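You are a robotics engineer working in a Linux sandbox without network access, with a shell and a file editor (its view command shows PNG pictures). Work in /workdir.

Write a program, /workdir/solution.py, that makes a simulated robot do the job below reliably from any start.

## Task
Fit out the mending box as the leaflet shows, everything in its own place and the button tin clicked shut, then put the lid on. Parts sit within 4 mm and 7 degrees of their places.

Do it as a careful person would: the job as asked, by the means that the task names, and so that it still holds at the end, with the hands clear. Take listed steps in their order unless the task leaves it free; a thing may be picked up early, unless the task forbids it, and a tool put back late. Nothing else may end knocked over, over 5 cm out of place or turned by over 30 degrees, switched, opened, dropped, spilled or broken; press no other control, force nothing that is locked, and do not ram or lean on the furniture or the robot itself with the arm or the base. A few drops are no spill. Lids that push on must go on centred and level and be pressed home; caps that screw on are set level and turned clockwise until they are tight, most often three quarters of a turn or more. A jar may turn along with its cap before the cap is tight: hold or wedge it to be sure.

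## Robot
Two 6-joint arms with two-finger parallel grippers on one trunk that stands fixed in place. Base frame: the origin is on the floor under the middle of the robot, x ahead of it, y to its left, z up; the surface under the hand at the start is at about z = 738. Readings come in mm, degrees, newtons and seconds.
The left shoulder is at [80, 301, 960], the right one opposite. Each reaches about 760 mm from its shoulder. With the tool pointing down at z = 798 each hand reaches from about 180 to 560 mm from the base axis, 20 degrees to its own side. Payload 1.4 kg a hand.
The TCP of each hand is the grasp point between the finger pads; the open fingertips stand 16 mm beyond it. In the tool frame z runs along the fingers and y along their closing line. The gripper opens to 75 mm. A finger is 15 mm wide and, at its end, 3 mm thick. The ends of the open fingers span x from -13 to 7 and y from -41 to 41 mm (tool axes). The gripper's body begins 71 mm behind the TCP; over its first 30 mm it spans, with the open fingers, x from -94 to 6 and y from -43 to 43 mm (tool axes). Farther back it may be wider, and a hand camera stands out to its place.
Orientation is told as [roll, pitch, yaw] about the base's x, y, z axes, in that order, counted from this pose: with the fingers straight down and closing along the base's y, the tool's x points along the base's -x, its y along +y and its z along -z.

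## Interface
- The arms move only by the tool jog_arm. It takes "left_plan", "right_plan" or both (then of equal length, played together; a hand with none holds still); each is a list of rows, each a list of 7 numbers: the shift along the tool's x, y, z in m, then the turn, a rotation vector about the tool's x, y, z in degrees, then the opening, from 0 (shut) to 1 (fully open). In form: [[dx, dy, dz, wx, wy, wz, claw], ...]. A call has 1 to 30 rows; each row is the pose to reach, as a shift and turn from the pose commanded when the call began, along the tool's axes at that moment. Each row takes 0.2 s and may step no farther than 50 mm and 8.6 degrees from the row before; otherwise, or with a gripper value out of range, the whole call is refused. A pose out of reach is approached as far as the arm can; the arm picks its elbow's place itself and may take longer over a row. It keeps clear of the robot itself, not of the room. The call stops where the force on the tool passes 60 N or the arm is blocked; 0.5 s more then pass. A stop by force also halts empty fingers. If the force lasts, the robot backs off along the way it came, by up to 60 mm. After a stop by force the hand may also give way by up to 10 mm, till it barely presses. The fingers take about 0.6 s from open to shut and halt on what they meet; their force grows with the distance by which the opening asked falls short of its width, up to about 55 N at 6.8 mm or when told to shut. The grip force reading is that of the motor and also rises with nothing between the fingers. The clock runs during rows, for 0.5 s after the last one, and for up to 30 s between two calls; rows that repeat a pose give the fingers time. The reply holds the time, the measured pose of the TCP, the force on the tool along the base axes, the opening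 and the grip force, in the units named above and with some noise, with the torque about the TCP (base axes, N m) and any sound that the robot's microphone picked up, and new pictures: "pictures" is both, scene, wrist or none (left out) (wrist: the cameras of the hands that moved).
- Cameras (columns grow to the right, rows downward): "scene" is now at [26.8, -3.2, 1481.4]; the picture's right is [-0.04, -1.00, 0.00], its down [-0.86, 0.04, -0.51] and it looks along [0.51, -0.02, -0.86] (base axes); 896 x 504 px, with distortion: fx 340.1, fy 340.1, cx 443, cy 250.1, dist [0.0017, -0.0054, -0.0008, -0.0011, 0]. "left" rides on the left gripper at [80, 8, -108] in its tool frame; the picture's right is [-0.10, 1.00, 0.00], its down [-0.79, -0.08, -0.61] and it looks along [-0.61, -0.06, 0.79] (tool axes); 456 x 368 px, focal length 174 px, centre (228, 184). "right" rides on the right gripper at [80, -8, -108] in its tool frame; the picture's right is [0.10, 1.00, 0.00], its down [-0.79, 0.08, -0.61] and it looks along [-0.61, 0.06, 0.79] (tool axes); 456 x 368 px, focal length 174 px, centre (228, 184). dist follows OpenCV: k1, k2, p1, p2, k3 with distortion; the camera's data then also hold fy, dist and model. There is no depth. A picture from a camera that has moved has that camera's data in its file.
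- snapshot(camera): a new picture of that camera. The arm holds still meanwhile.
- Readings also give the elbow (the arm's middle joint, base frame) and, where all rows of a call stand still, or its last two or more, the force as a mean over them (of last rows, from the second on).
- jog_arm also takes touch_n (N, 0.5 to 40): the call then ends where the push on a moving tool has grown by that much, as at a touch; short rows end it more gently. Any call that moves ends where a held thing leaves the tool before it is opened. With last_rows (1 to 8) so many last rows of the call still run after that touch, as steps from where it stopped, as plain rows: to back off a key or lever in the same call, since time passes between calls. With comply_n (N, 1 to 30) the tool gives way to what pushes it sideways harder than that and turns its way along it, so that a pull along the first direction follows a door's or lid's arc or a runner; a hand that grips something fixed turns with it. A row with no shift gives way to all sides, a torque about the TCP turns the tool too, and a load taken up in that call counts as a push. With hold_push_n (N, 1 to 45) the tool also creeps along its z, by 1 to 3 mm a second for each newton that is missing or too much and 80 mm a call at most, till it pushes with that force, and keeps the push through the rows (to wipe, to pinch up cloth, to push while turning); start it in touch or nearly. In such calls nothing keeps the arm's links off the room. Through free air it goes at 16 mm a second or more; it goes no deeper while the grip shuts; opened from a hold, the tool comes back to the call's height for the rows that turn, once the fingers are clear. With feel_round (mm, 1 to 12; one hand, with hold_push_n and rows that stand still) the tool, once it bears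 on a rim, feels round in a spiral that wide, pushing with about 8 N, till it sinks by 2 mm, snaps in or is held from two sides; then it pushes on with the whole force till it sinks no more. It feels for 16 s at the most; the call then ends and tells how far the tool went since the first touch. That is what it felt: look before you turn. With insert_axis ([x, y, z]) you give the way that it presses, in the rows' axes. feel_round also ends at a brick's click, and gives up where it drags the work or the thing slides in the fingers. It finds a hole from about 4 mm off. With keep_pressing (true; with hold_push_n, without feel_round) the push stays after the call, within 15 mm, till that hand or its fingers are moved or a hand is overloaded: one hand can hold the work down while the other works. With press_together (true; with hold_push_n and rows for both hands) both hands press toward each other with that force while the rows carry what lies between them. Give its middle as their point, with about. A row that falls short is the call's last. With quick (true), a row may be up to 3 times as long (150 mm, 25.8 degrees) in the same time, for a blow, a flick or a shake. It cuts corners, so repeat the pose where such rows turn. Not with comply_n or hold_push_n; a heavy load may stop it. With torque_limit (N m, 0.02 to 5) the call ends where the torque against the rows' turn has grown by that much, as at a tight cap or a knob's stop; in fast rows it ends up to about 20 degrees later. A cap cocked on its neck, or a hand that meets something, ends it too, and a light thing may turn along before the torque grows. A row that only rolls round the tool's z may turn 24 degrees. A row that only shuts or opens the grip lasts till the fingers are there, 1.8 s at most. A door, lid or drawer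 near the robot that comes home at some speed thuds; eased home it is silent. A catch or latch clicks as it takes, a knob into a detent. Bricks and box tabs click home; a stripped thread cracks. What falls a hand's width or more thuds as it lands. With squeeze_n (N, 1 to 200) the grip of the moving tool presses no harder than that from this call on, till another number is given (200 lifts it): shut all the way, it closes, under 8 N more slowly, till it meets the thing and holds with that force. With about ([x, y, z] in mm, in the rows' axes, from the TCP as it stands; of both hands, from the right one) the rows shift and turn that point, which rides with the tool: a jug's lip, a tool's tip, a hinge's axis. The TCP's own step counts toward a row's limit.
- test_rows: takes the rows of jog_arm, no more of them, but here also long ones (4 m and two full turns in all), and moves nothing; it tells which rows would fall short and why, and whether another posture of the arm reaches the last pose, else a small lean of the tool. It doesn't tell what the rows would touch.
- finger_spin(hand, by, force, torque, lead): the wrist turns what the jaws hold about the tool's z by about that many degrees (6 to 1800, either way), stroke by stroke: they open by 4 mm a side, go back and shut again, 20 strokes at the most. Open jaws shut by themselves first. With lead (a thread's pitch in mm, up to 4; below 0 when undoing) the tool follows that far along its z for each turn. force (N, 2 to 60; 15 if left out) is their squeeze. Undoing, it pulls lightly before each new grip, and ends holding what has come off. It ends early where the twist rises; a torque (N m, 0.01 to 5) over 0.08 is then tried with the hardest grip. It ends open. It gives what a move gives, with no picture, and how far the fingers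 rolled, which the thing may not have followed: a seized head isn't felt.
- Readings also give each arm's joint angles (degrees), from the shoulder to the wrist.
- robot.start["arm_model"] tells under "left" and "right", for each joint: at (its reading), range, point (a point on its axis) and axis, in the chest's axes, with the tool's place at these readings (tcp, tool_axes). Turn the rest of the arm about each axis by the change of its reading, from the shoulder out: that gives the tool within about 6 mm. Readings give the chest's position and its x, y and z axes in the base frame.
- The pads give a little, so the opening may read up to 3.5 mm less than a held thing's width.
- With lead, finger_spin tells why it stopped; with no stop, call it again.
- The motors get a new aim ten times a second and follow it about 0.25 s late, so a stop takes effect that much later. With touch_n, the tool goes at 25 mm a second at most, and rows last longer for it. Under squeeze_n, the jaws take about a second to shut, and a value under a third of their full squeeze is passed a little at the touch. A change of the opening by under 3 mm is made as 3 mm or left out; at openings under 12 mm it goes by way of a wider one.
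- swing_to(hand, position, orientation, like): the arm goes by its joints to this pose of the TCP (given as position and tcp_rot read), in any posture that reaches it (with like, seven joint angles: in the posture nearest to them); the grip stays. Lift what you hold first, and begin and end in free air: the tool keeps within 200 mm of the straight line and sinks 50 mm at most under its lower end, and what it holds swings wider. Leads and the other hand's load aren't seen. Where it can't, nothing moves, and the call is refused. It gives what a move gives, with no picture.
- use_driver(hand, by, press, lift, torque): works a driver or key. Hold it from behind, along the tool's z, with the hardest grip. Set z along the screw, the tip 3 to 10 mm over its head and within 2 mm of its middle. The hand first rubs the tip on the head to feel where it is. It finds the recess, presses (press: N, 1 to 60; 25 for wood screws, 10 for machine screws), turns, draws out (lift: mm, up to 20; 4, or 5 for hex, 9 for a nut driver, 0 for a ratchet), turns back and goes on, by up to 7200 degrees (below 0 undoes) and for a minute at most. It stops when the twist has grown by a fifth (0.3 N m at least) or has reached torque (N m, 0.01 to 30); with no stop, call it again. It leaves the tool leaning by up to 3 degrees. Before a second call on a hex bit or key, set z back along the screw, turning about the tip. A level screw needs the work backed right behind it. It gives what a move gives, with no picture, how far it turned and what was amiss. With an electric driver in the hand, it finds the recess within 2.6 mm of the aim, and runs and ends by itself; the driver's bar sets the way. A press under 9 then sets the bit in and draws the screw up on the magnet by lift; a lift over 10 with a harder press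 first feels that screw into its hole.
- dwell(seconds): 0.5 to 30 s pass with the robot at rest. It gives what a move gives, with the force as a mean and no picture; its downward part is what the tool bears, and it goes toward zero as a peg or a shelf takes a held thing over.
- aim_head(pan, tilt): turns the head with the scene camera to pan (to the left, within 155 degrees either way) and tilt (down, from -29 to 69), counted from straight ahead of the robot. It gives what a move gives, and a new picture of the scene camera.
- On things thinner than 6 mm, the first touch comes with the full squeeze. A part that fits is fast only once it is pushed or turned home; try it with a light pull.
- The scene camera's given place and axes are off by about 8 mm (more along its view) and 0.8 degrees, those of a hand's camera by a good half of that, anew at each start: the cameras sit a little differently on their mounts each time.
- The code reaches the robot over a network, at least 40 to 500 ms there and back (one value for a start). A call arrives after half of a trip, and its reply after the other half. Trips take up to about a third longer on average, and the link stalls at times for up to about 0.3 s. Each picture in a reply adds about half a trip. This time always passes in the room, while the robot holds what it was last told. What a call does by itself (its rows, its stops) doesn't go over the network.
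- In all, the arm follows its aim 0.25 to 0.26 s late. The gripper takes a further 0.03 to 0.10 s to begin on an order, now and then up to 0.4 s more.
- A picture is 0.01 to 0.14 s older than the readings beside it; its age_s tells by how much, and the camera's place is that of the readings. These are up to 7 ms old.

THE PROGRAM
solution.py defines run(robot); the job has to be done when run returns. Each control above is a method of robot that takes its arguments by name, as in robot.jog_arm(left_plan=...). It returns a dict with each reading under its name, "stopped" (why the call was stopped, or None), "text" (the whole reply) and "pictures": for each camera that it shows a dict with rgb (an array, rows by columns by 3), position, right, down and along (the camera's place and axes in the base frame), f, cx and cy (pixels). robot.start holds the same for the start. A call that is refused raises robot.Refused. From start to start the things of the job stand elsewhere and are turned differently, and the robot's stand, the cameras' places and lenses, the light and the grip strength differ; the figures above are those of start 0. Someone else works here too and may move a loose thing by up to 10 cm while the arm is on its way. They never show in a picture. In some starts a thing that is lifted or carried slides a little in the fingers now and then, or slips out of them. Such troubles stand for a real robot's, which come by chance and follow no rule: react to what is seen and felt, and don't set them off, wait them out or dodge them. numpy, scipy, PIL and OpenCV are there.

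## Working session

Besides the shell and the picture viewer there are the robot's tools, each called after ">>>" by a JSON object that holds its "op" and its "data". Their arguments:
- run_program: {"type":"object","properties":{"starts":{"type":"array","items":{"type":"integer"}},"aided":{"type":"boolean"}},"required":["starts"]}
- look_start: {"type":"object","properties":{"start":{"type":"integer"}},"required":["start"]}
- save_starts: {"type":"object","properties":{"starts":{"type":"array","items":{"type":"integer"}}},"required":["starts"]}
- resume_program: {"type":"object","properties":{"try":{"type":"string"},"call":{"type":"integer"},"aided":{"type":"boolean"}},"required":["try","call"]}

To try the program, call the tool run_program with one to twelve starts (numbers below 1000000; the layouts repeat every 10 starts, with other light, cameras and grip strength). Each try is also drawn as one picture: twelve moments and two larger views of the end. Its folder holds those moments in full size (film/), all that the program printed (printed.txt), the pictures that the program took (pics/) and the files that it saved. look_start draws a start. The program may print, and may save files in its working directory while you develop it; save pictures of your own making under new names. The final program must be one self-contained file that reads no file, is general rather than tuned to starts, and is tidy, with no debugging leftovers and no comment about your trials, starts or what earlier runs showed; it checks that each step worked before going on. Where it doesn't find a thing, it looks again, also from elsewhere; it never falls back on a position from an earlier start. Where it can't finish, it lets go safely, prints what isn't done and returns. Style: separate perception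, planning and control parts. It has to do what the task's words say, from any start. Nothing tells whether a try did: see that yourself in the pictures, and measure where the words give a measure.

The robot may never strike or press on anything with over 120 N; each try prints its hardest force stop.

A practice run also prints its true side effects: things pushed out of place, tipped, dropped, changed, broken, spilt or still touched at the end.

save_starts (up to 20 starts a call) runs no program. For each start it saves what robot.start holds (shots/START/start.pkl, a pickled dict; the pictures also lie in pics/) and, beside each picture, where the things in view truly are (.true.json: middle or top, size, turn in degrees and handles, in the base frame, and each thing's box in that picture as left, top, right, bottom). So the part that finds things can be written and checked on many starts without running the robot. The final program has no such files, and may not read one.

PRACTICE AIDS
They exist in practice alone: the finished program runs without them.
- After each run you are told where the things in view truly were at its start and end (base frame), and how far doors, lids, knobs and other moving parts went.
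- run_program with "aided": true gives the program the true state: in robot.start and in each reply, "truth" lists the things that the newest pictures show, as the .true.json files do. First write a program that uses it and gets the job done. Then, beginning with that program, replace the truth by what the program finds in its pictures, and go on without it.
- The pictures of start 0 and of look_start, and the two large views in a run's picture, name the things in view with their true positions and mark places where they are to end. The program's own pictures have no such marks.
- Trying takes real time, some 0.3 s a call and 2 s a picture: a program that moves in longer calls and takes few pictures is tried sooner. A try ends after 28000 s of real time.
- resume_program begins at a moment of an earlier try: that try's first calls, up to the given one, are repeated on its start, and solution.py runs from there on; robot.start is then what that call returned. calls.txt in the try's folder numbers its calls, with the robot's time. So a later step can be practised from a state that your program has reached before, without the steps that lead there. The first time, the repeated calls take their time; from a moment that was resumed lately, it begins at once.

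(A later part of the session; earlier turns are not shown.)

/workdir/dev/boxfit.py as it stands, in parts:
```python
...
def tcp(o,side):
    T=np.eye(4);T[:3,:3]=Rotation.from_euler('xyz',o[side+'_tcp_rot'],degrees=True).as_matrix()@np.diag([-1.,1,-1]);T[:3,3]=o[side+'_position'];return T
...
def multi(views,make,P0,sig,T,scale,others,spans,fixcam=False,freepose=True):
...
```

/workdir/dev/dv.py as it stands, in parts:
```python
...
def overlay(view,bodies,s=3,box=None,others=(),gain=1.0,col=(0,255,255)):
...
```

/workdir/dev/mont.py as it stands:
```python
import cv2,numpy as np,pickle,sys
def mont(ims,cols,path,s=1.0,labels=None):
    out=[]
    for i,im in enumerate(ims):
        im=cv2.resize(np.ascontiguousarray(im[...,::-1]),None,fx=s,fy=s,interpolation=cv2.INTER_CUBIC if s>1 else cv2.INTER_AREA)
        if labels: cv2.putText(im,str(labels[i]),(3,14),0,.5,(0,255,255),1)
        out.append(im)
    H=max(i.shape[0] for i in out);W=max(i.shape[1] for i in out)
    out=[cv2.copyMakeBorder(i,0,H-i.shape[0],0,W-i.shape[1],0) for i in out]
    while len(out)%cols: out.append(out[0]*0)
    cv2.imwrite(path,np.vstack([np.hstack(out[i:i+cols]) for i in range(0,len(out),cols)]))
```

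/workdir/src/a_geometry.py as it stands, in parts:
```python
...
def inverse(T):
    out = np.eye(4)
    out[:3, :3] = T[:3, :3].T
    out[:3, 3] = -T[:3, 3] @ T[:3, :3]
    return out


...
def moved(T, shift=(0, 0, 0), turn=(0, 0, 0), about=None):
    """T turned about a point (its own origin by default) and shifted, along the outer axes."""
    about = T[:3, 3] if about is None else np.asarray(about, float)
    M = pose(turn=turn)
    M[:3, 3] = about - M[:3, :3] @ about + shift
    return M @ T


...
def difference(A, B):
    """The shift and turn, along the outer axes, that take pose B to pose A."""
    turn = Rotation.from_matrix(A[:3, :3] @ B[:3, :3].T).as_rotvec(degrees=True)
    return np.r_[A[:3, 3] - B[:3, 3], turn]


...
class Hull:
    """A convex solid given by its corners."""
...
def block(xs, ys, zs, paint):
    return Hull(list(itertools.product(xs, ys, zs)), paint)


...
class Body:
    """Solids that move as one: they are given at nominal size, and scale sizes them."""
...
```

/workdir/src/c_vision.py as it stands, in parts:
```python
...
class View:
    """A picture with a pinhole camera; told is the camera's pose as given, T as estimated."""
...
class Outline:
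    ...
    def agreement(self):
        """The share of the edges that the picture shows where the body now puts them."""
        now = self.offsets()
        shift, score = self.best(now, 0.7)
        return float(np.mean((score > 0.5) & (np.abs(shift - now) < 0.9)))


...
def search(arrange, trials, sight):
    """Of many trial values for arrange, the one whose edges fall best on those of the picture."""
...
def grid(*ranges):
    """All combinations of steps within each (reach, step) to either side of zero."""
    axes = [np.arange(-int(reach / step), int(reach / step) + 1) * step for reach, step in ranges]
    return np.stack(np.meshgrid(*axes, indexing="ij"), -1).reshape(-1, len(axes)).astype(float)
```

```bash
cd /workdir; cat dev/dv.py dev/kin0.py dev/boxfit.py dev/ex2.py; cat dev/armfit2.py
```

```text
import sys,glob,pickle,time,json,os
sys.path.insert(0,'/workdir/dev')
from mont import mont
for f in sorted(glob.glob('/workdir/src/[a-z]_*.py')): exec(compile(open(f).read(),f,'exec'),globals())
np.set_printoptions(suppress=True,linewidth=200,precision=2)
def render(view,bodies,s=1):
    W,H=view.size*s
    g=np.stack(np.meshgrid((np.arange(W)+.5)/s-.5,(np.arange(H)+.5)/s-.5),-1)
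    return np.clip(trace(bodies,view.eye,view.rays(g).reshape(-1,3))[1],0,255).reshape(H,W,3).astype(np.uint8)
def overlay(view,bodies,s=3,box=None,others=(),gain=1.0,col=(0,255,255)):
    x0,y0,x1,y1=box if box is not None else (0,0,*view.size)
    M=np.array([[s,0,-x0*s+(s-1)/2],[0,s,-y0*s+(s-1)/2]],float)
    im=cv2.warpAffine(np.clip(view.rgb*gain,0,255).astype(np.uint8),M,(int((x1-x0)*s),int((y1-y0)*s)),flags=cv2.INTER_CUBIC)
    for b in bodies:
        P,Tn=b.edges(view.eye);w=b.outward(P);d=np.linalg.norm(w-view.eye,axis=1)
        k=(trace(list(bodies)+list(others),view.eye,unit(w-view.eye))[0]>d-.3)&view.shows(view.project(w))
        for p,q in zip(view.project(b.outward(P[k]-.6*Tn[k])),view.project(b.outward(P[k]+.6*Tn[k]))):
            cv2.line(im,tuple(np.int32((M@[*p,1])*16).tolist()),tuple(np.int32((M@[*q,1])*16).tolist()),col,1,cv2.LINE_AA,4)
    return im
def around(view,P,r):
    c=view.project(np.asarray(P,float));return (c[0]-r,c[1]-r,c[0]+r,c[1]+r)
def tcp(o,side):
    T=np.eye(4);T[:3,:3]=Rotation.from_euler('xyz',o[side+'_tcp_rot'],degrees=True).as_matrix()@np.diag([-1.,1,-1]);T[:3,3]=o[side+'_position'];return T
import numpy as np, time, pickle, os
from scipy.spatial.transform import Rotation as Rot
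R0=np.diag([-1.,1,-1])
def rpy2R(r): return Rot.from_euler('xyz',r,degrees=True).as_matrix()@R0
def R2rpy(R): return Rot.from_matrix(R@R0).as_euler('xyz',degrees=True)
def rv(v): return Rot.from_rotvec(np.radians(v)).as_matrix()
def toolR(az,tilt,roll=0):
    return rv([0,0,az])@rv([0,-tilt,0])@rv([0,0,roll])@R0
def ik(side,p,R):
    s=1 if side=='left' else -1
    W=np.array(p)-166.4*R[:,2]-44*R[:,0]-np.array([60,300*s,960.])
    az=np.arctan2(W[1],W[0]); e=np.array([np.cos(az),np.sin(az),0]); n=np.array([-e[1],e[0],0])
    z=R[:,2]; a5=np.arctan2(z@e,z[2])%(2*np.pi); b=np.arcsin(np.clip(z@n,-1,1))
    r=W@e-20-73.9*np.sin(a5); h=W[2]-73.9*np.cos(a5)
    d=np.hypot(r,h); c=(d*d-264**2-252.24**2)/(2*264*252.24)
    if abs(c)>1: return None
    el=np.arccos(c); j2=np.arctan2(r,h)-np.arctan2(252.24*np.sin(el),264+252.24*c)
    j4=el+np.radians(13.76); j5=a5-j2-j4
    x0=e*np.cos(a5)-np.array([0,0,np.sin(a5)])
    j7=np.arctan2(np.cross(x0,R[:,0])@z,x0@R[:,0])
    return np.degrees([-s*az,j2,0,j4,j5,np.pi/2+s*b,-s*j7])
LO=np.array([-148,-88,-1,2,-88,2,-118]);HI=np.array([173,118,1,175,88,178,118])
def ok(side,p,R):
    q=ik(side,p,R); return q is not None and (q>LO).all() and (q<HI).all()
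class Arm:
    def __init__(s,robot,side,log):
        s.r=robot;s.side=side;s.log=log
        s.p=np.array(robot.start[side+'_position']);s.R=rpy2R(robot.start[side+'_tcp_rot'])
    def go(s,p,R,pic=None,step=40,astep=8,hold=0,tag='',**kw):
        p=np.array(p,float)
        while True:
            d=s.R.T@(p-s.p); w=np.degrees(Rot.from_matrix(s.R.T@R).as_rotvec())
            n=int(max(1,np.ceil(np.linalg.norm(d)/step),np.ceil(np.linalg.norm(w)/astep)))
            m=min(n,30-hold)
            rows=[[*(d*k/n/1000),*(w*k/n),s.claw] for k in range(1,m+1)]
            rows+=[rows[-1]]*hold
            a={s.side+'_plan':[[float(x) for x in r] for r in rows]}
            if pic and m==n:a['pictures']=pic
            t=time.time(); o=s.r.jog_arm(**a,**kw)
            s.p=s.p+s.R@d*m/n; s.R=s.R@rv(w*m/n)
            s.note(o,tag,time.time()-t)
            if m==n: return o
    claw=1.0
    def note(s,o,tag,dt=0):
        o['cmd']=(s.side,s.p.copy(),s.R.copy(),s.claw);o['tag']=tag;s.log.append(o)
        e=np.array(o[s.side+'_position'])-s.p; er=np.degrees(Rot.from_matrix(rpy2R(o[s.side+'_tcp_rot'])@s.R.T).as_rotvec())
        print(len(s.log)-1,tag,s.side[0],'t',o['t'],'real %.1f'%dt,'cmd',s.p.round(),'err',e.round(1),er.round(1),'F',o[s.side+'_contact_force'],'w',o[s.side+'_grip_width'],o['stopped'])
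exec(open('/workdir/dev/dv.py').read())
P0=dict(ix=137,iy=87,lx=140,ly=90,sh=54,top=58,fl=14,s1=21,s2=68.5,s3=111.5,sy=53,st=49,sr=3,dr=11,p1=70.5,p2=110.5,py=-3.7,pt=62,pr=5.5,pdr=11,nx=20,ny=-3.6,nt=33,nr=11.5,nb=9,
 mx=91,my=-11.4,mt=34,mr=12,mb=9.5,ty=-55,tt=25,tr=25.5,tb=23,cx=-89,cy=-55,ct=28,cr=27,cb=24.5,fx=90.5,fy=-58.5,fw=31,fd=14.5,ft=27,fth=4,rx=45.5,ry=20,rt=58,rg=4,rw=2,rd=7)
def boxsolids(p):
    g=type('P',(),p);S=[block((-g.ix,g.ix),(-g.iy,g.iy),(0,g.fl),'lining')]
    for s in(-1,1):
        S+=[block((s*g.ix,s*145),(-95,95),(0,g.sh),'walnut'),block((-145,145),(s*g.iy,s*95),(0,g.sh),'walnut'),
            block((s*g.ix,s*g.lx),(-g.ly,g.ly),(g.sh,g.top),'walnut'),block((-g.lx,g.lx),(s*g.iy,s*g.ly),(g.sh,g.top),'walnut')]
        for k in(-1,1):
            S.append(block((s*g.ix,s*(g.ix-g.rd)),(g.ry+k*g.rg,g.ry+k*(g.rg+g.rw)),(g.fl,g.rt),'walnut'))
            for x in(-g.rx,g.rx): S.append(block((x+k*g.rg,x+k*(g.rg+g.rw)),(s*g.iy,s*(g.iy-g.rd)),(g.fl,g.rt),'walnut'))
        S+=[block((g.fx-g.fw,g.fx+g.fw),(g.fy+s*g.fd,g.fy+s*(g.fd-g.fth)),(g.fl,g.ft),'beech'),block((g.fx+s*g.fw,g.fx+s*(g.fw-g.fth)),(g.fy-g.fd,g.fy+g.fd),(g.fl,g.ft),'beech')]
    for x,c in zip((-g.s3,-g.s2,-g.s1,g.s1,g.s2,g.s3),'white yellow red green blue black'.split()):
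        S+=[Round((g.fl,g.fl+.3),g.dr,c,at=(x,g.sy)),Round((g.fl,g.st),g.sr,'beech',at=(x,g.sy))]
    for x,c in((-g.p2,'gold'),(-g.p1,'grey')):
        S+=[Round((g.fl,g.fl+.3),g.pdr,c,at=(x,g.py)),Round((g.fl,g.pt),g.pr,'beech',at=(x,g.py))]
    S+=[Round((g.fl,g.nt),g.nr,'green',g.nb,(-g.nx,g.ny)),Round((g.fl,g.nt),g.nr,'purple',g.nb,(g.nx,g.ny)),Round((g.fl,g.mt),g.mr,'beech',g.mb,(g.mx,g.my)),
        Round((g.fl,g.tt),g.tr,'beech',g.tb,(0,g.ty)),Round((g.fl,g.ct),g.cr,'beech',g.cb,(g.cx,g.cy))]
    return S
def tcp(o,side):
    T=np.eye(4);T[:3,:3]=Rotation.from_euler('xyz',o[side+'_tcp_rot'],degrees=True).as_matrix()@np.diag([-1.,1,-1]);T[:3,3]=o[side+'_position'];return T
def crude_hand(w):
    S=[block((-94,12),(-60,60),(-110,-62),'hand')]
    for s in(-1,1): S.append(Hull([(x,s*(w/2+y),z) for x,y,z in[(10,-3,18),(10,6,18),(-8,-3,18),(-8,6,18),(-12,-3,-70),(-12,32,-70),(-80,-3,-70),(-80,32,-70),(-10,32,-45)]],'hand'))
    return S
def multi(views,make,P0,sig,T,scale,others,spans,fixcam=False,freepose=True):
    keys=list(P0);body=Body('b',make(P0),T,scale);T0=[v.T.copy() for v in views];p=np.array([P0[k] for k in keys],float);sg=np.array([sig.get(k,sig['*']) for k in keys]);p0=p.copy()
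    nv=len(views);n=len(p);xs=np.zeros((nv+1,6));ps=np.array([10,10,10,3,3,3.])
    for span in spans:
        body=Body('b',make(dict(zip(keys,p))),body.T,scale);var=[Body('b',make(dict(zip(keys,p+1e-5*e))),body.T,scale) for e in np.eye(n)]
        O=[];Js=[]
        for i,v in enumerate(views):
            o=Outline(v,body,others(v))
            if len(o)<8: continue
            o.match(span);J=np.zeros((len(o),n+6*nv+6))
            for k,b in enumerate(var):
                Q=b.edges(v.eye)[0]
                if len(Q)>o.index.max():
                    d=((v.project(b.outward(Q[o.index]))-o.pixels)*o.normals).sum(1)/1e-5;J[:,k]=np.where(abs(d)<30,d,0)
            Tv=v.T;Tb=body.T
            for k,e in enumerate(np.eye(6)*1e-4):
                if not fixcam: v.T=moved(Tv,e[:3],e[3:]);J[:,n+6*i+k]=o.offsets()/1e-4;v.T=Tv
                if freepose: body.T=moved(Tb,e[:3],e[3:]);J[:,n+6*nv+k]=o.offsets()/1e-4*(k in(0,1,5) or freepose=='all');body.T=Tb
            O.append(o);Js.append(J)
        J=np.vstack(Js);st=np.zeros(J.shape[1]);pri=np.r_[1/sg**2,np.tile(1/ps**2,nv+1)];cur=np.r_[p-p0,xs.ravel()]
        for sp in np.geomspace(span*.8,.45,8):
            W=[];Y=[]
            for o,j in zip(O,Js):
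                now=j@st;y,sc=o.best(now,sp);Y.append(y);W.append(np.clip((sc-.3)/.5,0,1)**2/(1+((y-now)/sp/1.5)**2)**2/sp**2)
            W=np.concatenate(W);Y=np.concatenate(Y);st=np.linalg.solve(J.T@(J*W[:,None])+np.diag(pri),J.T@(W*Y)-pri*cur)
        p=p+st[:n];d=st[n:].reshape(-1,6);xs+=d
        for v,e in zip(views+[body],d): v.T=moved(v.T,e[:3],e[3:])
        print(span,len(Y),'inl',np.mean(abs(Y-J@st)<.7).round(3),end=' | ')
    print();P=dict(zip(keys,p.round(2).tolist()));return P,Body('b',make(P),body.T,scale)
if __name__=='__main__':
    log=pickle.load(open('runs/003_start3/log.pkl','rb'))
    box=Body('b',boxsolids(P0),pose((407,14,743),(0,0,-109)),1.012)
    views=[]
    for i in (3,5,6,8,12,13,14,15,16,17,18,26,27,28,29,36):
        (c,pic),=log[i]['pictures'].items();v=View(pic);v.i=i;v.side=c;v.rel=None
        if c!='scene': H=tcp(log[i],c);v.rel=inverse(v.T)@H;v.hand=Body('hand',crude_hand(log[i][c+'_grip_width']));W=carry(H,(-44,0,-166))
        else: W=v.eye.copy()
        oth=lambda v:[v.hand.at(v.T@v.rel)] if v.rel is not None else []
        def arr(x): v.T=moved(v.told,(0,0,0),x,W)
        t=time.time();b=search(arr,grid(*[(7,.7) if c!='scene' else (2,.25)]*3),(v,box,oth(v)));t1=time.time();T1=v.T
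        def arr(x): v.T=moved(T1,x[:3]*8,x[3:]*2,W)
        x,C,O=fit(arr,6,lambda:[(v,box,oth(v))],(6,4,2))
        print(i,c,b,difference(v.T,v.told),len(O[0]),round(O[0].agreement(),2),round(t1-t,2),round(time.time()-t1,2));views.append(v)
    P,box=multi(views,boxsolids,P0,{'*':4},box.T,1.012,oth,(5,5,4,3,3,2,2,2),freepose=False)
    print(P);pickle.dump((P,{v.i:v.T for v in views}),open('dev/box.pkl','wb'))
    mont([overlay(v,[box],3.5,(0,0,456,250),oth(v)) for v in views if v.i in(15,17)],1,'v/a.png')
def viewpose(side,P,daz=0,extra=0,h=75,back=15):
    s=1 if side=='left' else -1
    az=np.degrees(np.arctan2(P[1]-300*s,P[0]-60))
    for pull in range(0,200,20):
      for t in range(0,41,5):
        R=toolR(az,t+extra,daz); p=np.array(P,float)+[0,0,h+(t+extra)*.7]+R[:,0]*[back,back,0]-pull*np.array([np.cos(np.radians(az)),np.sin(np.radians(az)),0])
        q=ik(side,p,R)
        if ok(side,p,R) and q[3]>30: return p,R
def run(robot):
    log=[robot.start]
    L=Arm(robot,'left',log);R=Arm(robot,'right',log)
    try:
        L.go([100,600,1000],toolR(82,0))
        R.go([100,-600,1000],toolR(-82,0))
        for pan,tilt in [(30,56),(-15,56),(5,56)]:
            o=robot.aim_head(pan=pan,tilt=tilt);log.append(o)
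        T={t['name']:t for t in o['truth']}
        b=T['mending box'];z=b['foot_top_z'][0]+50;Rb=rv([0,0,b['yaw']]);c=np.array([*b['centre'][:2],z])
        at=lambda n:np.array([*T[n]['centre'][:2],z])
        R.go([300,-300,950],toolR(0,0))
        R.go(*viewpose('right',at('mending box lid'),h=90),pic='wrist',tag='lid')
        R.claw=.3
        R.go(*viewpose('right',at('long divider'),-15,h=60),pic='wrist',tag='div')
        R.claw=1
        for A,side in((R,'right'),(L,'left')):
            s=1 if side=='left' else -1
            for dx,dy,daz,ex,h in[(-60,70,0,0,110),(0,60,70*s,0,40),(0,0,30*s,0,40),(40,-60,0,10,40),(-30,-50,-40*s,0,40),(0,50,-80*s,0,40),(0,50,0,25,40)]:
                A.go(*viewpose(side,c+[dx,dy*s,0],daz,ex,h),pic='wrist',tag='box')
            p0,R0_=viewpose(side,c+[0,50*s,0],0,5,40)
            for d in([0,0,0],[-8,0,0],[0,0,0],[0,8,0],[0,0,0],[0,0,8],[0,0,0]): A.go(p0+d,R0_,pic='wrist',tag='box')
            if A is R:
                R.go([300,-300,950],toolR(0,0));L.go([300,300,950],toolR(0,0))
        for n in('gold thimble','white thread reel','blue thread reel','pin cushion','green needle case','silver thimble'):
            P=at(n);P[0]=max(P[0],300)
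            L.go(*viewpose('left',P,0,0,55),pic='wrist',tag=n)
        L.go([300,300,950],toolR(0,0))
        if b['size'][0]==293:
            R.go([330,-120,1030],toolR(70,45),pic='wrist')
            for cl in(1,0):
              L.claw=cl
              for roll in(-110,-70,-30,10,50,100)[::1 if cl else -1]:
                L.go([380,20,960]+toolR(-45,10,roll)[:,0]*44,toolR(-45,10,roll),tag='hand',pic='both');o=robot.snapshot(camera='right');log[-1]['pictures'].update(o['pictures'])
            L.go([300,300,950],toolR(0,0))
            for p,t in[([575,30,1075],58),([530,-60,1075],52),([520,-150,1075],50),([520,-150,975],45),([560,-60,975],45),([590,30,975],45)]:
                if ok('right',p,toolR(-5,t)): R.go(p,toolR(-5,t),pic='wrist',tag='leaf')
    finally:
        pickle.dump(log,open('log.pkl','wb'))
exec(open('/workdir/dev/dv.py').read())
from scipy.optimize import least_squares
import kin0
D=pickle.load(open('dev/arm.pkl','rb'))
def chain(side,q):
    s=1 if side=='left' else -1
    T=pose((60,300*s,960),(0,0,q[0]));F=[(T,2)]
    T=T@pose((20,0,0),(0,q[1],0));F.append((T,1))
    T=T@pose((0,0,264),(0,q[2],0));F.append((T,1))
    T=T@pose((-60,0,245),(0,q[3],0));F.append((T,1))
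    T=T@pose((0,0,73.9),(q[4],0,0));F.append((T,0))
    T=T@pose((0,0,0),(0,0,q[5]));F.append((T,2))
    return F,T@pose((44,0,166.4))
def Q(side,H):
    s=1 if side=='left' else -1;j=kin0.ik(side,H[:3,3],H[:3,:3]);return np.array([-s*j[0],j[1],j[3],j[4],-s*(j[5]-90),-s*j[6]])
MASS=[(1,1.3,(0,0,132)),(2,.9,(-54,0,122)),(3,.46,(0,0,55)),(4,.35,(0,0,0)),(5,.6,(0,0,70))]
def torque(F):
    t=np.zeros(6)
    for k,m,c in MASS:
        P=carry(F[k][0],c)
        for j in range(k+1): t[j]+=np.cross(P-F[j][0][:3,3],[0,0,-9.81e-3*m])@F[j][0][:3,F[j][1]]
    return t
if __name__=='__main__':
  for mode in(0,1):
    print('mode',mode);ALL=[]
    for s in range(10):
        V=[v for v in D[s][1] if v[1]!='scene'];qs=[Q(v[1],v[6]) for v in V];ts=[torque(chain(v[1],q)[0]) for v,q in zip(V,qs)]
        rel=[inverse(chain(v[1],q)[1])@v[3] for v,q in zip(V,qs)]
        c=np.mean([v[6][:3,3] for v in V],0)
        def err(x):
            E=[]
            for v,q,t,r in zip(V,qs,ts,rel):
                y=x[4:].reshape(2,-1)[int(v[1]=='right')]
                H=moved(chain(v[1],q+y[:6]+mode*y[12:18]*t)[1],x[:3],(0,0,x[3]),c)
                E.append(difference(v[2]@inverse(r@pose(y[6:9],y[9:12])),H))
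            return np.array(E)
        pr=np.r_[.5,.5,.5,.4,np.tile([3]*6+[3,3,4]+[.4]*3+[1]*6,2)]
        r=least_squares(lambda x:np.r_[(err(x)/[.5,.5,.5,.15,.15,.15]).ravel(),x/pr],np.zeros(40))
        E=err(r.x);ALL.append(E)
        if mode:
          for k in(0,1): y=r.x[4:].reshape(2,-1)[k];print(s,'LR'[k],'off',y[:6].round(1),'mount',y[6:12].round(1),'c',y[13:17],'rms',E[14-14*k:28-14*k].std(0))
    print(np.vstack(ALL).std(0))
  print(np.c_[ALL[3][:14],ALL[3][14:]].round(1))
```

View /workdir/start0/pics/000_scene.png

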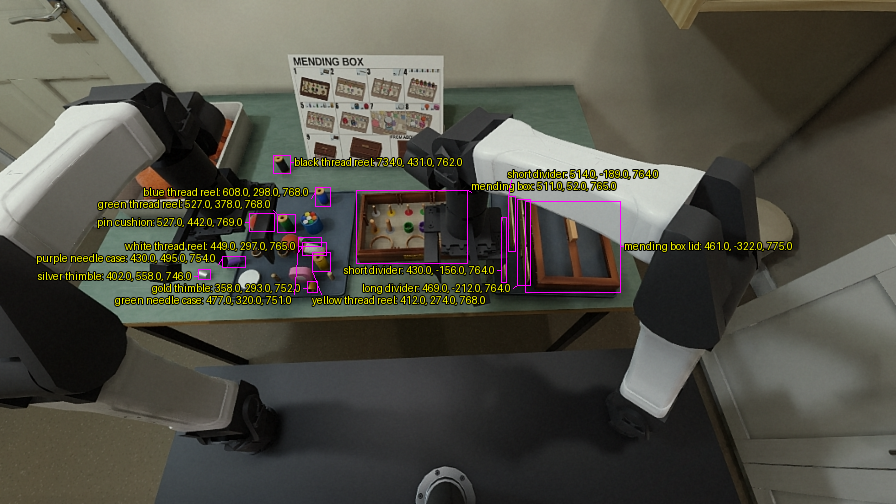

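```bash
cd /workdir; cat dev/hand3.py; cat dev/armfit3.py; cat dev/mont.py; ls runs/004_start0 runs/004_start0/pics | head -70; python -c "
import json;d=json.load(open('shots/0/pics/000_scene.true.json'))
print(json.dumps(d)[:3000])"
```

```text
exec(open('/workdir/dev/boxfit.py').read().split("if __name__")[0].replace('ps=np.array([10,10,10,3,3,3.])','ps=np.array([.5,.5,.5,.05,.05,.05])'))
H0=dict(z0=16,b0=-4,f0=6,t0=3,z1=-12,b1=-30,f1=6,t1=8,z2=-40,b2=-66,f2=6,t2=22,z3=-53,b3=-92,f3=6,t3=26,z4=-65,tb1=8,tb2=20)
def hs(p,w=75):
    S=[]
    sec=[(p['z0'],p['b0'],p['f0'],p['t0'],p['t0']),(p['z1'],p['b1'],p['f1'],p['t1'],p['tb1']),(p['z2'],p['b2'],p['f2'],p['t2'],p['tb2']),(p['z3'],p['b3'],p['f3'],p['t3'],p['t3']),(p['z4'],p['b3'],p['f3'],p['t3'],p['t3'])]
    for s in(-1,1):
        for a,b in zip(sec,sec[1:]): S.append(Hull([(x,s*(w/2+y),z) for z,xb,xf,t,tb in(a,b) for x in(xb,xf) for y in(0,t)],'hand'))
    return S
views=[]
for s in range(10):
    log=pickle.load(open(f'runs/004_start{s}/log.pkl','rb'))
    for c in SIDES:
        L=[o for o in log[:45] if c in o.get('pictures',{}) and o[c+'_grip_width']>74]
        v=View(L[0]['pictures'][c]);v.rgb=np.mean([o['pictures'][c]['rgb'] for o in L],0).astype(np.float32);v.T=inverse(tcp(L[0],c))@v.T;v.told=v.T.copy();views.append(v)
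log=pickle.load(open(f'runs/004_start3/log.pkl','rb'))
for i,T,w in pickle.load(open('dev/hand1.pkl','rb'))[:6]:
    v=View(log[i]['pictures']['right']);v.T=raised(T,5.3);v.told=v.T.copy();views.append(v)
body=Body('x',[block((-94,6),(-43,43),(-100,-62),'hand')],np.eye(4))
P,h=multi(views,hs,H0,{'*':3,'z0':.05,'f0':.2},np.eye(4),1,lambda v:[body],(10,8,6,4,3,3,2,2,2),freepose=False)
print(P);D=np.array([difference(v.T,v.told) for v in views]);print(D[:20].mean(0),D[:20].std(0));print(np.c_[D[:20:2],D[1:20:2]].round(1));print(D[20:].mean(0));print(np.array([v.told[:3,3] for v in views[:6]]))
mont([overlay(views[i],[h],3,(70,140,390,330),[body],1.8) for i in(6,7)],2,'v/a.png')
ims=[]
for s,i,box in[(1,44,(150,60,380,240)),(8,44,(20,40,250,220)),(5,39,(130,40,360,220)),(7,44,(60,60,290,240)),(0,43,(140,50,370,230)),(6,44,(60,60,290,240))]:
    log=pickle.load(open(f'runs/004_start{s}/log.pkl','rb'));ims.append(overlay(View(log[i]['pictures']['left']),[],2.6,box,gain=1.2)[::-1,::-1])
mont(ims,3,'v/b.png')
exec(open('/workdir/dev/armfit2.py').read().split("if __name__")[0])
ALL=[];PL=[];CC=[];OF=[]
for s in range(10):
    log=pickle.load(open(f'runs/004_start{s}/log.pkl','rb'))
    st={}
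    for side in SIDES:
        b=np.zeros(6);Hp=tcp(log[0],side);qp=Q(side,Hp)
        for i,o in enumerate(log[:46]):
            H=tcp(o,side)
            for f in np.linspace(.2,1,5):
                try:q=Q(side,between(Hp,H,f))
                except: continue
                b=np.clip(b+(q-qp)/.2,-1,1);qp=q
            Hp=H;st[side,i]=b
    V=[v for v in D[s][1] if v[1]!='scene'];qs=[Q(v[1],v[6]) for v in V];ts=[torque(chain(v[1],q)[0]) for v,q in zip(V,qs)]
    rel=[inverse(chain(v[1],q)[1])@v[3] for v,q in zip(V,qs)]
    c=np.mean([v[6][:3,3] for v in V],0)
    def err(x):
        E=[]
        for v,q,t,r in zip(V,qs,ts,rel):
            y=x[4:].reshape(2,-1)[int(v[1]=='right')]
            H=moved(chain(v[1],q+y[:6]+y[12:18]*t-y[18:24]*st[v[1],v[0]])[1],x[:3],(0,0,x[3]),c)
            E.append(difference(v[2]@inverse(r@pose(y[6:9],y[9:12])),H))
        return np.array(E)
    pr=np.r_[.5,.5,.5,.4,np.tile([1,1,1,2,2,2]+[3,3,5]+[.4]*3+[.3]*6+[.3]*6,2)]
    r=least_squares(lambda x:np.r_[(err(x)/[.4,.4,.4,.1,.1,.1]).ravel(),x/pr],np.zeros(52))
    E=err(r.x);ALL.append(E)
    for k in(0,1): y=r.x[4:].reshape(2,-1)[k];PL.append(y[18:]);CC.append(y[12:18]);OF.append(y[:12])
    print(s,E.std(0),PL[-2],PL[-1])
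print(np.vstack(ALL).std(0));print('play',np.mean(PL,0),np.std(PL,0));print('c',np.mean(CC,0),np.std(CC,0));print('off',np.mean(OF,0),np.std(OF,0));print(np.mean(ts,0),np.std(ts,0))
print(rel[0],rel[-1])
import cv2,numpy as np,pickle,sys
def mont(ims,cols,path,s=1.0,labels=None):
    out=[]
    for i,im in enumerate(ims):
        im=cv2.resize(np.ascontiguousarray(im[...,::-1]),None,fx=s,fy=s,interpolation=cv2.INTER_CUBIC if s>1 else cv2.INTER_AREA)
        if labels: cv2.putText(im,str(labels[i]),(3,14),0,.5,(0,255,255),1)
        out.append(im)
    H=max(i.shape[0] for i in out);W=max(i.shape[1] for i in out)
    out=[cv2.copyMakeBorder(i,0,H-i.shape[0],0,W-i.shape[1],0) for i in out]
    while len(out)%cols: out.append(out[0]*0)
    cv2.imwrite(path,np.vstack([np.hstack(out[i:i+cols]) for i in range(0,len(out),cols)]))
runs/004_start0:
calls.txt
film
film.png
log.pkl
pics
printed.txt
solution.py

runs/004_start0/pics:
000_left.json
000_left.png
000_right.json
000_right.png
000_scene.json
000_scene.png
004_scene.json
004_scene.png
005_scene.json
005_scene.png
006_scene.json
006_scene.png
008_right.json
008_right.png
009_right.json
009_right.png
011_right.json
011_right.png
012_right.json
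012_right.png
013_right.json
013_right.png
015_right.json
015_right.png
016_right.json
016_right.png
017_right.json
017_right.png
019_right.json
019_right.png
020_right.json
020_right.png
021_right.json
021_right.png
023_right.json
023_right.png
024_right.json
024_right.png
025_right.json
025_right.png
026_right.json
026_right.png
027_right.json
027_right.png
031_left.json
031_left.png
032_left.json
032_left.png
034_left.json
034_left.png
035_left.json
035_left.png
036_left.json
036_left.png
038_left.json
038_left.png
039_left.json
039_left.png
040_left.json
040_left.png
{"time_s": 0.0, "things": [{"name": "mending box", "centre": [511.0, 52.0, 765.0], "size": [278.0, 182.0, 56.0], "yaw": -90.0, "tilt": 0, "foot_top_z": [738.0, 793.0], "box": [356, 190, 467, 263]}, {"name": "long divider", "centre": [469.0, -212.0, 764.0], "size": [257.0, 4.0, 40.0], "yaw": -4.0, "tilt": 0, "foot_top_z": [744.0, 784.0], "box": [517, 199, 530, 285]}, {"name": "short divider", "centre": [430.0, -156.0, 764.0], "size": [162.0, 4.0, 40.0], "yaw": -4.0, "tilt": 0, "foot_top_z": [744.0, 784.0], "box": [501, 217, 506, 282]}, {"name": "short divider", "centre": [514.0, -189.0, 764.0], "size": [162.0, 4.0, 40.0], "yaw": -4.0, "tilt": 0, "foot_top_z": [744.0, 784.0], "box": [508, 196, 515, 251]}, {"name": "mending box lid", "centre": [461.0, -322.0, 775.0], "size": [278.0, 182.0, 62.0], "yaw": -4.0, "tilt": 0, "foot_top_z": [744.0, 806.0], "box": [525, 201, 620, 292]}, {"name": "white thread reel", "centre": [449.0, 297.0, 765.0], "size": [25.0, 25.0, 50.0], "yaw": -134.0, "tilt": 63, "foot_top_z": [740.0, 790.0], "box": [302, 242, 326, 255]}, {"name": "yellow thread reel", "centre": [412.0, 274.0, 768.0], "size": [25.0, 25.0, 50.0], "yaw": 169.0, "tilt": 0, "foot_top_z": [743.0, 793.0], "box": [312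, 252, 330, 271]}, {"name": "red thread reel", "centre": [572.0, 525.0, 762.0], "size": [25.0, 25.0, 50.0], "yaw": -126.0, "tilt": 0, "foot_top_z": [738.0, 787.0]}, {"name": "green thread reel", "centre": [527.0, 378.0, 768.0], "size": [25.0, 25.0, 50.0], "yaw": -91.0, "tilt": 0, "foot_top_z": [743.0, 793.0], "box": [277, 214, 295, 232]}, {"name": "blue thread reel", "centre": [608.0, 298.0, 768.0], "size": [25.0, 25.0, 50.0], "yaw": -126.0, "tilt": 0, "foot_top_z": [743.0, 793.0], "box": [315, 187, 330, 206]}, {"name": "black thread reel", "centre": [734.0, 431.0, 762.0], "size": [25.0, 25.0, 50.0], "yaw": 2.0, "tilt": 0, "foot_top_z": [738.0, 787.0], "box": [273, 155, 290, 173]}, {"name": "gold thimble", "centre": [358.0, 293.0, 752.0], "size": [19.0, 18.0, 21.0], "yaw": -110.0, "tilt": 94, "foot_top_z": [740.0, 763.0], "box": [307, 281, 317, 292]}, {"name": "silver thimble", "centre": [402.0, 558.0, 746.0], "size": [19.0, 18.0, 21.0], "yaw": 138.0, "tilt": 94, "foot_top_z": [734.0, 758.0], "box": [198, 269, 210, 279]}, {"name": "green needle case", "centre": [477.0, 320.0, 751.0], "size": [15.0, 15.0, 60.0], "yaw": 155.0, "tilt": 90, "foot_top_z": [742.0, 760.0], "box": [298, 237, 321, 246]}, {"name": "purple needle case", "centre": [430.0, 495.0, 754.0], "size": [15.0, 15.0, 60.0], "yaw": -174.0, "tilt": 110, "foot_top_z": [735.0, 773.0], "box": [222, 256, 245, 267]}, {"name": "pin cushion", "centre": [527.0, 442.0, 769.0], "size": [50.0, 50.0, 52.0], "yaw": -91.0, "tilt": 0, "foot_top_z": [743.0, 795.0], "box": [249, 213, 274, 231]}]}
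```

```bash
cd /workdir; cat > /tmp/a.py <<'E'
exec(open('/workdir/dev/dv.py').read())
ims=[]
for s in range(10):
    log=pickle.load(open(f'runs/004_start{s}/log.pkl','rb'))
    v=View(log[3]['pictures']['scene'])
    ims.append(overlay(v,[],1.6,(250,110,650,330),gain=1.2))
mont(ims,3,'v/a.png',labels=list(range(10)))
E
python /tmp/a.py
```

```text
(no output)
```

View /workdir/v/a.png

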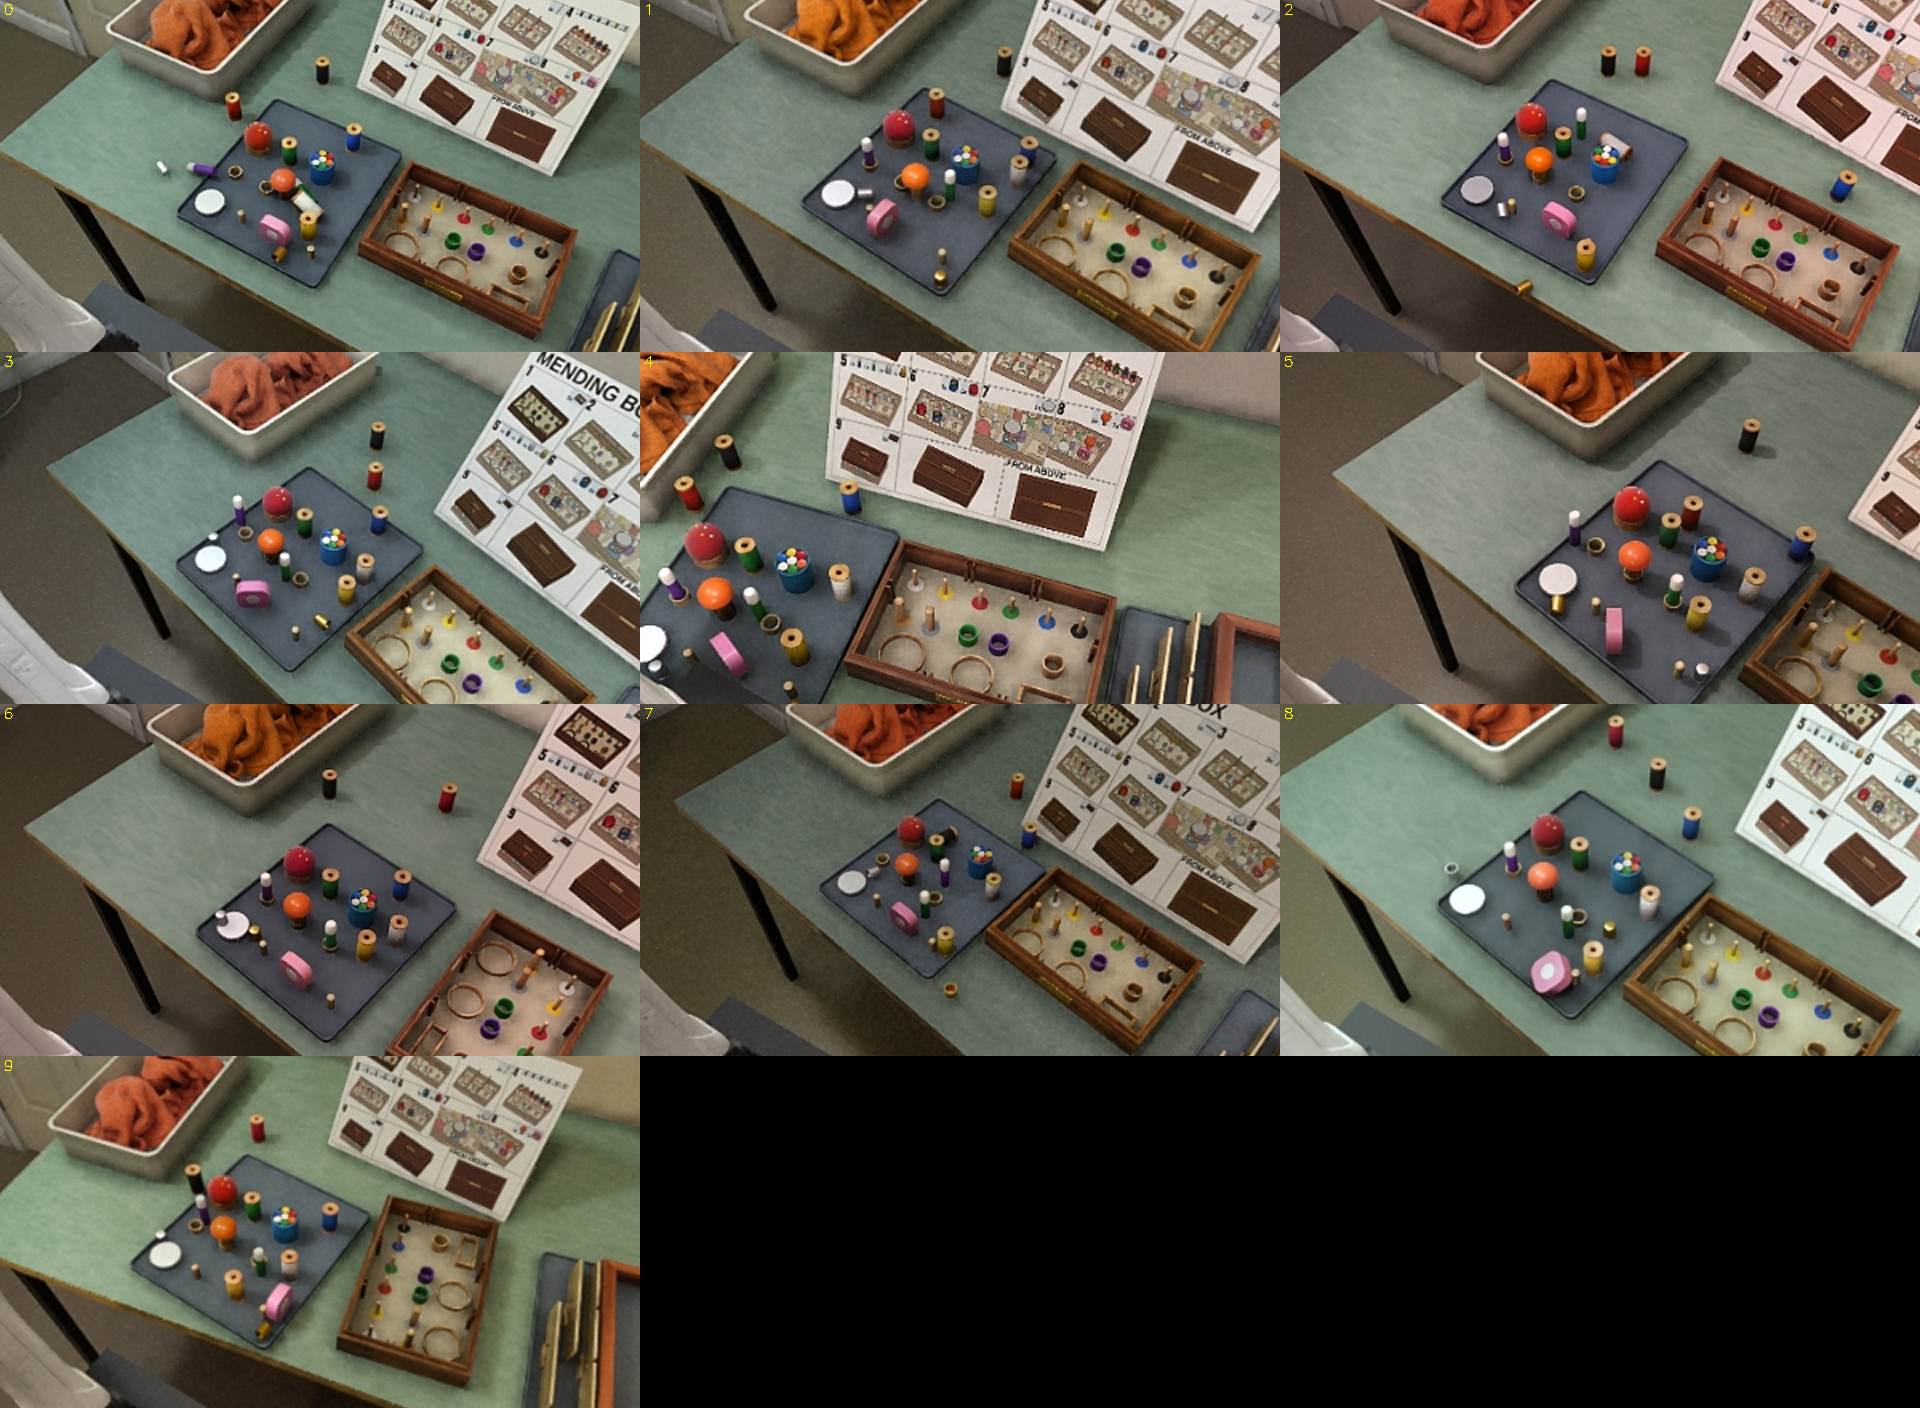

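```bash
cd /workdir; cat > dev/hand4.py <<'E'
exec(open('/workdir/dev/boxfit.py').read().split("if __name__")[0].replace('ps=np.array([10,10,10,3,3,3.])','ps=np.array([1,1,1,.1,.1,.1])').replace("xs=np.zeros((nv+1,6))","xs=np.array([difference(v.T,v.told) for v in views]+[np.zeros(6)])"))
H0=dict(z0=16,b0=-5.3,f0=5.9,t0=2,z1=-12.8,b1=-28.6,f1=5,t1=7.2,z2=-41.4,b2=-58.7,f2=5.4,t2=19,z3=-53.4,b3=-93,f3=5.2,t3=24.5,z4=-68)
def hs(p,w=75):
    S=[]
    sec=[(p['z0'],p['b0'],p['f0'],p['t0']),(p['z1'],p['b1'],p['f1'],p['t1']),(p['z2'],p['b2'],p['f2'],p['t2']),(p['z3'],p['b3'],p['f3'],p['t3']),(p['z4'],p['b3'],p['f3'],p['t3'])]
    for s in(-1,1):
        for a,b in zip(sec,sec[1:]): S.append(Hull([(x,s*(w/2+y),z) for z,xb,xf,t in(a,b) for x in(xb,xf) for y in(0,t)],'hand'))
    return S
views=[]
body=Body('x',[block((-94,6),(-43,43),(-100,-62),'hand')],np.eye(4))
h=Body('b',hs(H0),np.eye(4))
for s in range(10):
    log=pickle.load(open(f'runs/004_start{s}/log.pkl','rb'))
    for c in SIDES:
        L=[o for o in log[:45] if c in o.get('pictures',{}) and o[c+'_grip_width']>74]
        v=View(L[0]['pictures'][c]);v.rgb=np.mean([o['pictures'][c]['rgb'] for o in L],0).astype(np.float32);v.T=inverse(tcp(L[0],c))@v.T;v.told=v.T.copy();views.append(v)
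        def arr(x): v.T=moved(v.told,x)
        b=search(arr,grid(*[(9,1)]*3),(v,h,[body]))
        def arr(x): v.T=moved(v.told,b+x[:3]*3,x[3:]*.3)
        x,C,O=fit(arr,6,lambda:[(v,h,[body])],(6,4,2));print(s,c[0],b,difference(v.T,v.told),round(O[0].agreement(),2))
P,h=multi(views,hs,H0,{'*':3,'z0':.05},np.eye(4),1,lambda v:[body],(5,4,3,3,2,2,2),freepose=False)
print(P);D=np.array([difference(v.T,v.told) for v in views]);print(D[:20].mean(0),D[:20].std(0));print(np.c_[D[:20:2],D[1:20:2]].round(1))
mont([overlay(views[i],[h],3.6,(0,130,456,368),[body],2.2) for i in(6,7)],1,'v/a.png')
E
python dev/hand4.py
```

```text
0 l [ 6.  2. -3.] [ 5.38  1.69 -2.13 -0.03  0.03 -0.06] 0.73
0 r [-4.  1.  5.] [-5.06  0.86  4.16 -0.14  0.37  0.04] 0.75
1 l [-5.  4.  4.] [-5.32  3.52  2.84  0.09  0.28 -0.01] 0.77
1 r [-2. -3.  3.] [-2.52 -2.82  2.52 -0.01  0.16  0.  ] 0.74
2 l [ 0. -3.  3.] [-0.95 -2.97  2.45 -0.01  0.35  0.06] 0.75
2 r [-5.  3.  5.] [-5.18  2.74  4.3   0.11  0.11 -0.08] 0.75
3 l [2. 4. 3.] [ 1.47  3.49  2.64  0.11  0.19 -0.07] 0.74
3 r [ 2. -1.  1.] [ 0.99 -0.61  0.12 -0.11  0.29 -0.01] 0.77
4 l [-2. -4.  5.] [-2.77 -4.05  3.87 -0.21  0.36  0.19] 0.71
4 r [2. 4. 1.] [ 1.66  4.44  0.05 -0.04  0.15 -0.03] 0.7
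5 l [4. 0. 1.] [ 3.41 -0.45 -0.03  0.29  0.28 -0.11] 0.73
5 r [-6. -1.  0.] [-5.67 -1.1  -0.07 -0.43  0.19  0.32] 0.76
6 l [2. 0. 4.] [ 1.39 -0.26  3.41 -0.05  0.2   0.08] 0.74
6 r [ 1. -2.  0.] [ 0.43 -1.95 -0.41  0.07  0.25  0.03] 0.81
7 l [-5.  6. -2.] [-5.45  5.38 -2.19 -0.01  0.07 -0.03] 0.8
7 r [ 0.  0. -1.] [-0.67  0.12 -1.24  0.14  0.09 -0.03] 0.75
8 l [0. 2. 4.] [-0.69  2.48  3.11  0.27  0.27 -0.1 ] 0.77
8 r [1. 1. 0.] [ 0.63  1.06 -0.8   0.14  0.24 -0.11] 0.72
9 l [3. 0. 4.] [ 1.32  0.01  3.77 -0.15  0.4   0.17] 0.77
9 r [-3.  2.  1.] [-3.14  1.99  1.36  0.11  0.07 -0.02] 0.78
5 1541 inl 0.89 | 4 1561 inl 0.908 | 3 1567 inl 0.905 | 3 1567 inl 0.908 | 2 1567 inl 0.907 | 2 1569 inl 0.909 | 2 1568 inl 0.908 | 
{'z0': 15.96, 'b0': -6.26, 'f0': 4.61, 't0': 2.74, 'z1': -14.31, 'b1': -28.33, 'f1': 7.36, 't1': 5.93, 'z2': -49.79, 'b2': -50.25, 'f2': 7.95, 't2': 20.16, 'z3': -58.19, 'b3': -93.0, 'f3': 12.63, 't3': 17.87, 'z4': -73.58}
[-0.1   0.62  0.9  -0.    0.01 -0.01] [2.95 2.33 1.83 0.1  0.09 0.08]
[[ 5.7  1.7 -2.4 -0.1 -0.   0.  -3.7  0.8  3.6 -0.1  0.  -0. ]
 [-4.1  3.1  2.4 -0.  -0.1 -0.  -1.6 -2.4  2.1  0.2 -0.   0. ]
 [ 0.2 -2.9  1.6 -0.   0.1  0.1 -4.   2.6  3.3  0.  -0.1 -0.1]
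 [ 2.2  3.1  2.  -0.1  0.1 -0.1  1.8 -0.4 -0.1 -0.   0.1 -0. ]
 [-1.3 -3.9  2.7 -0.   0.   0.2  2.4  4.4 -0.7  0.   0.1 -0.1]
 [ 4.2 -0.5 -0.4  0.1  0.1 -0.  -4.6 -1.   0.  -0.2 -0.1  0.1]
 [ 2.2 -0.4  2.5 -0.1  0.1  0.1  1.2 -1.8 -0.4  0.1  0.   0. ]
 [-4.5  4.9 -1.9 -0.1 -0.2 -0.1 -0.   0.2 -1.5  0.1 -0.  -0.1]
 [ 0.3  2.3  2.5  0.1  0.  -0.   1.4  1.1 -1.1  0.1  0.1 -0.1]
 [ 2.3 -0.3  2.8 -0.2  0.2  0.1 -2.1  1.8  0.7  0.  -0.1 -0.1]]
```

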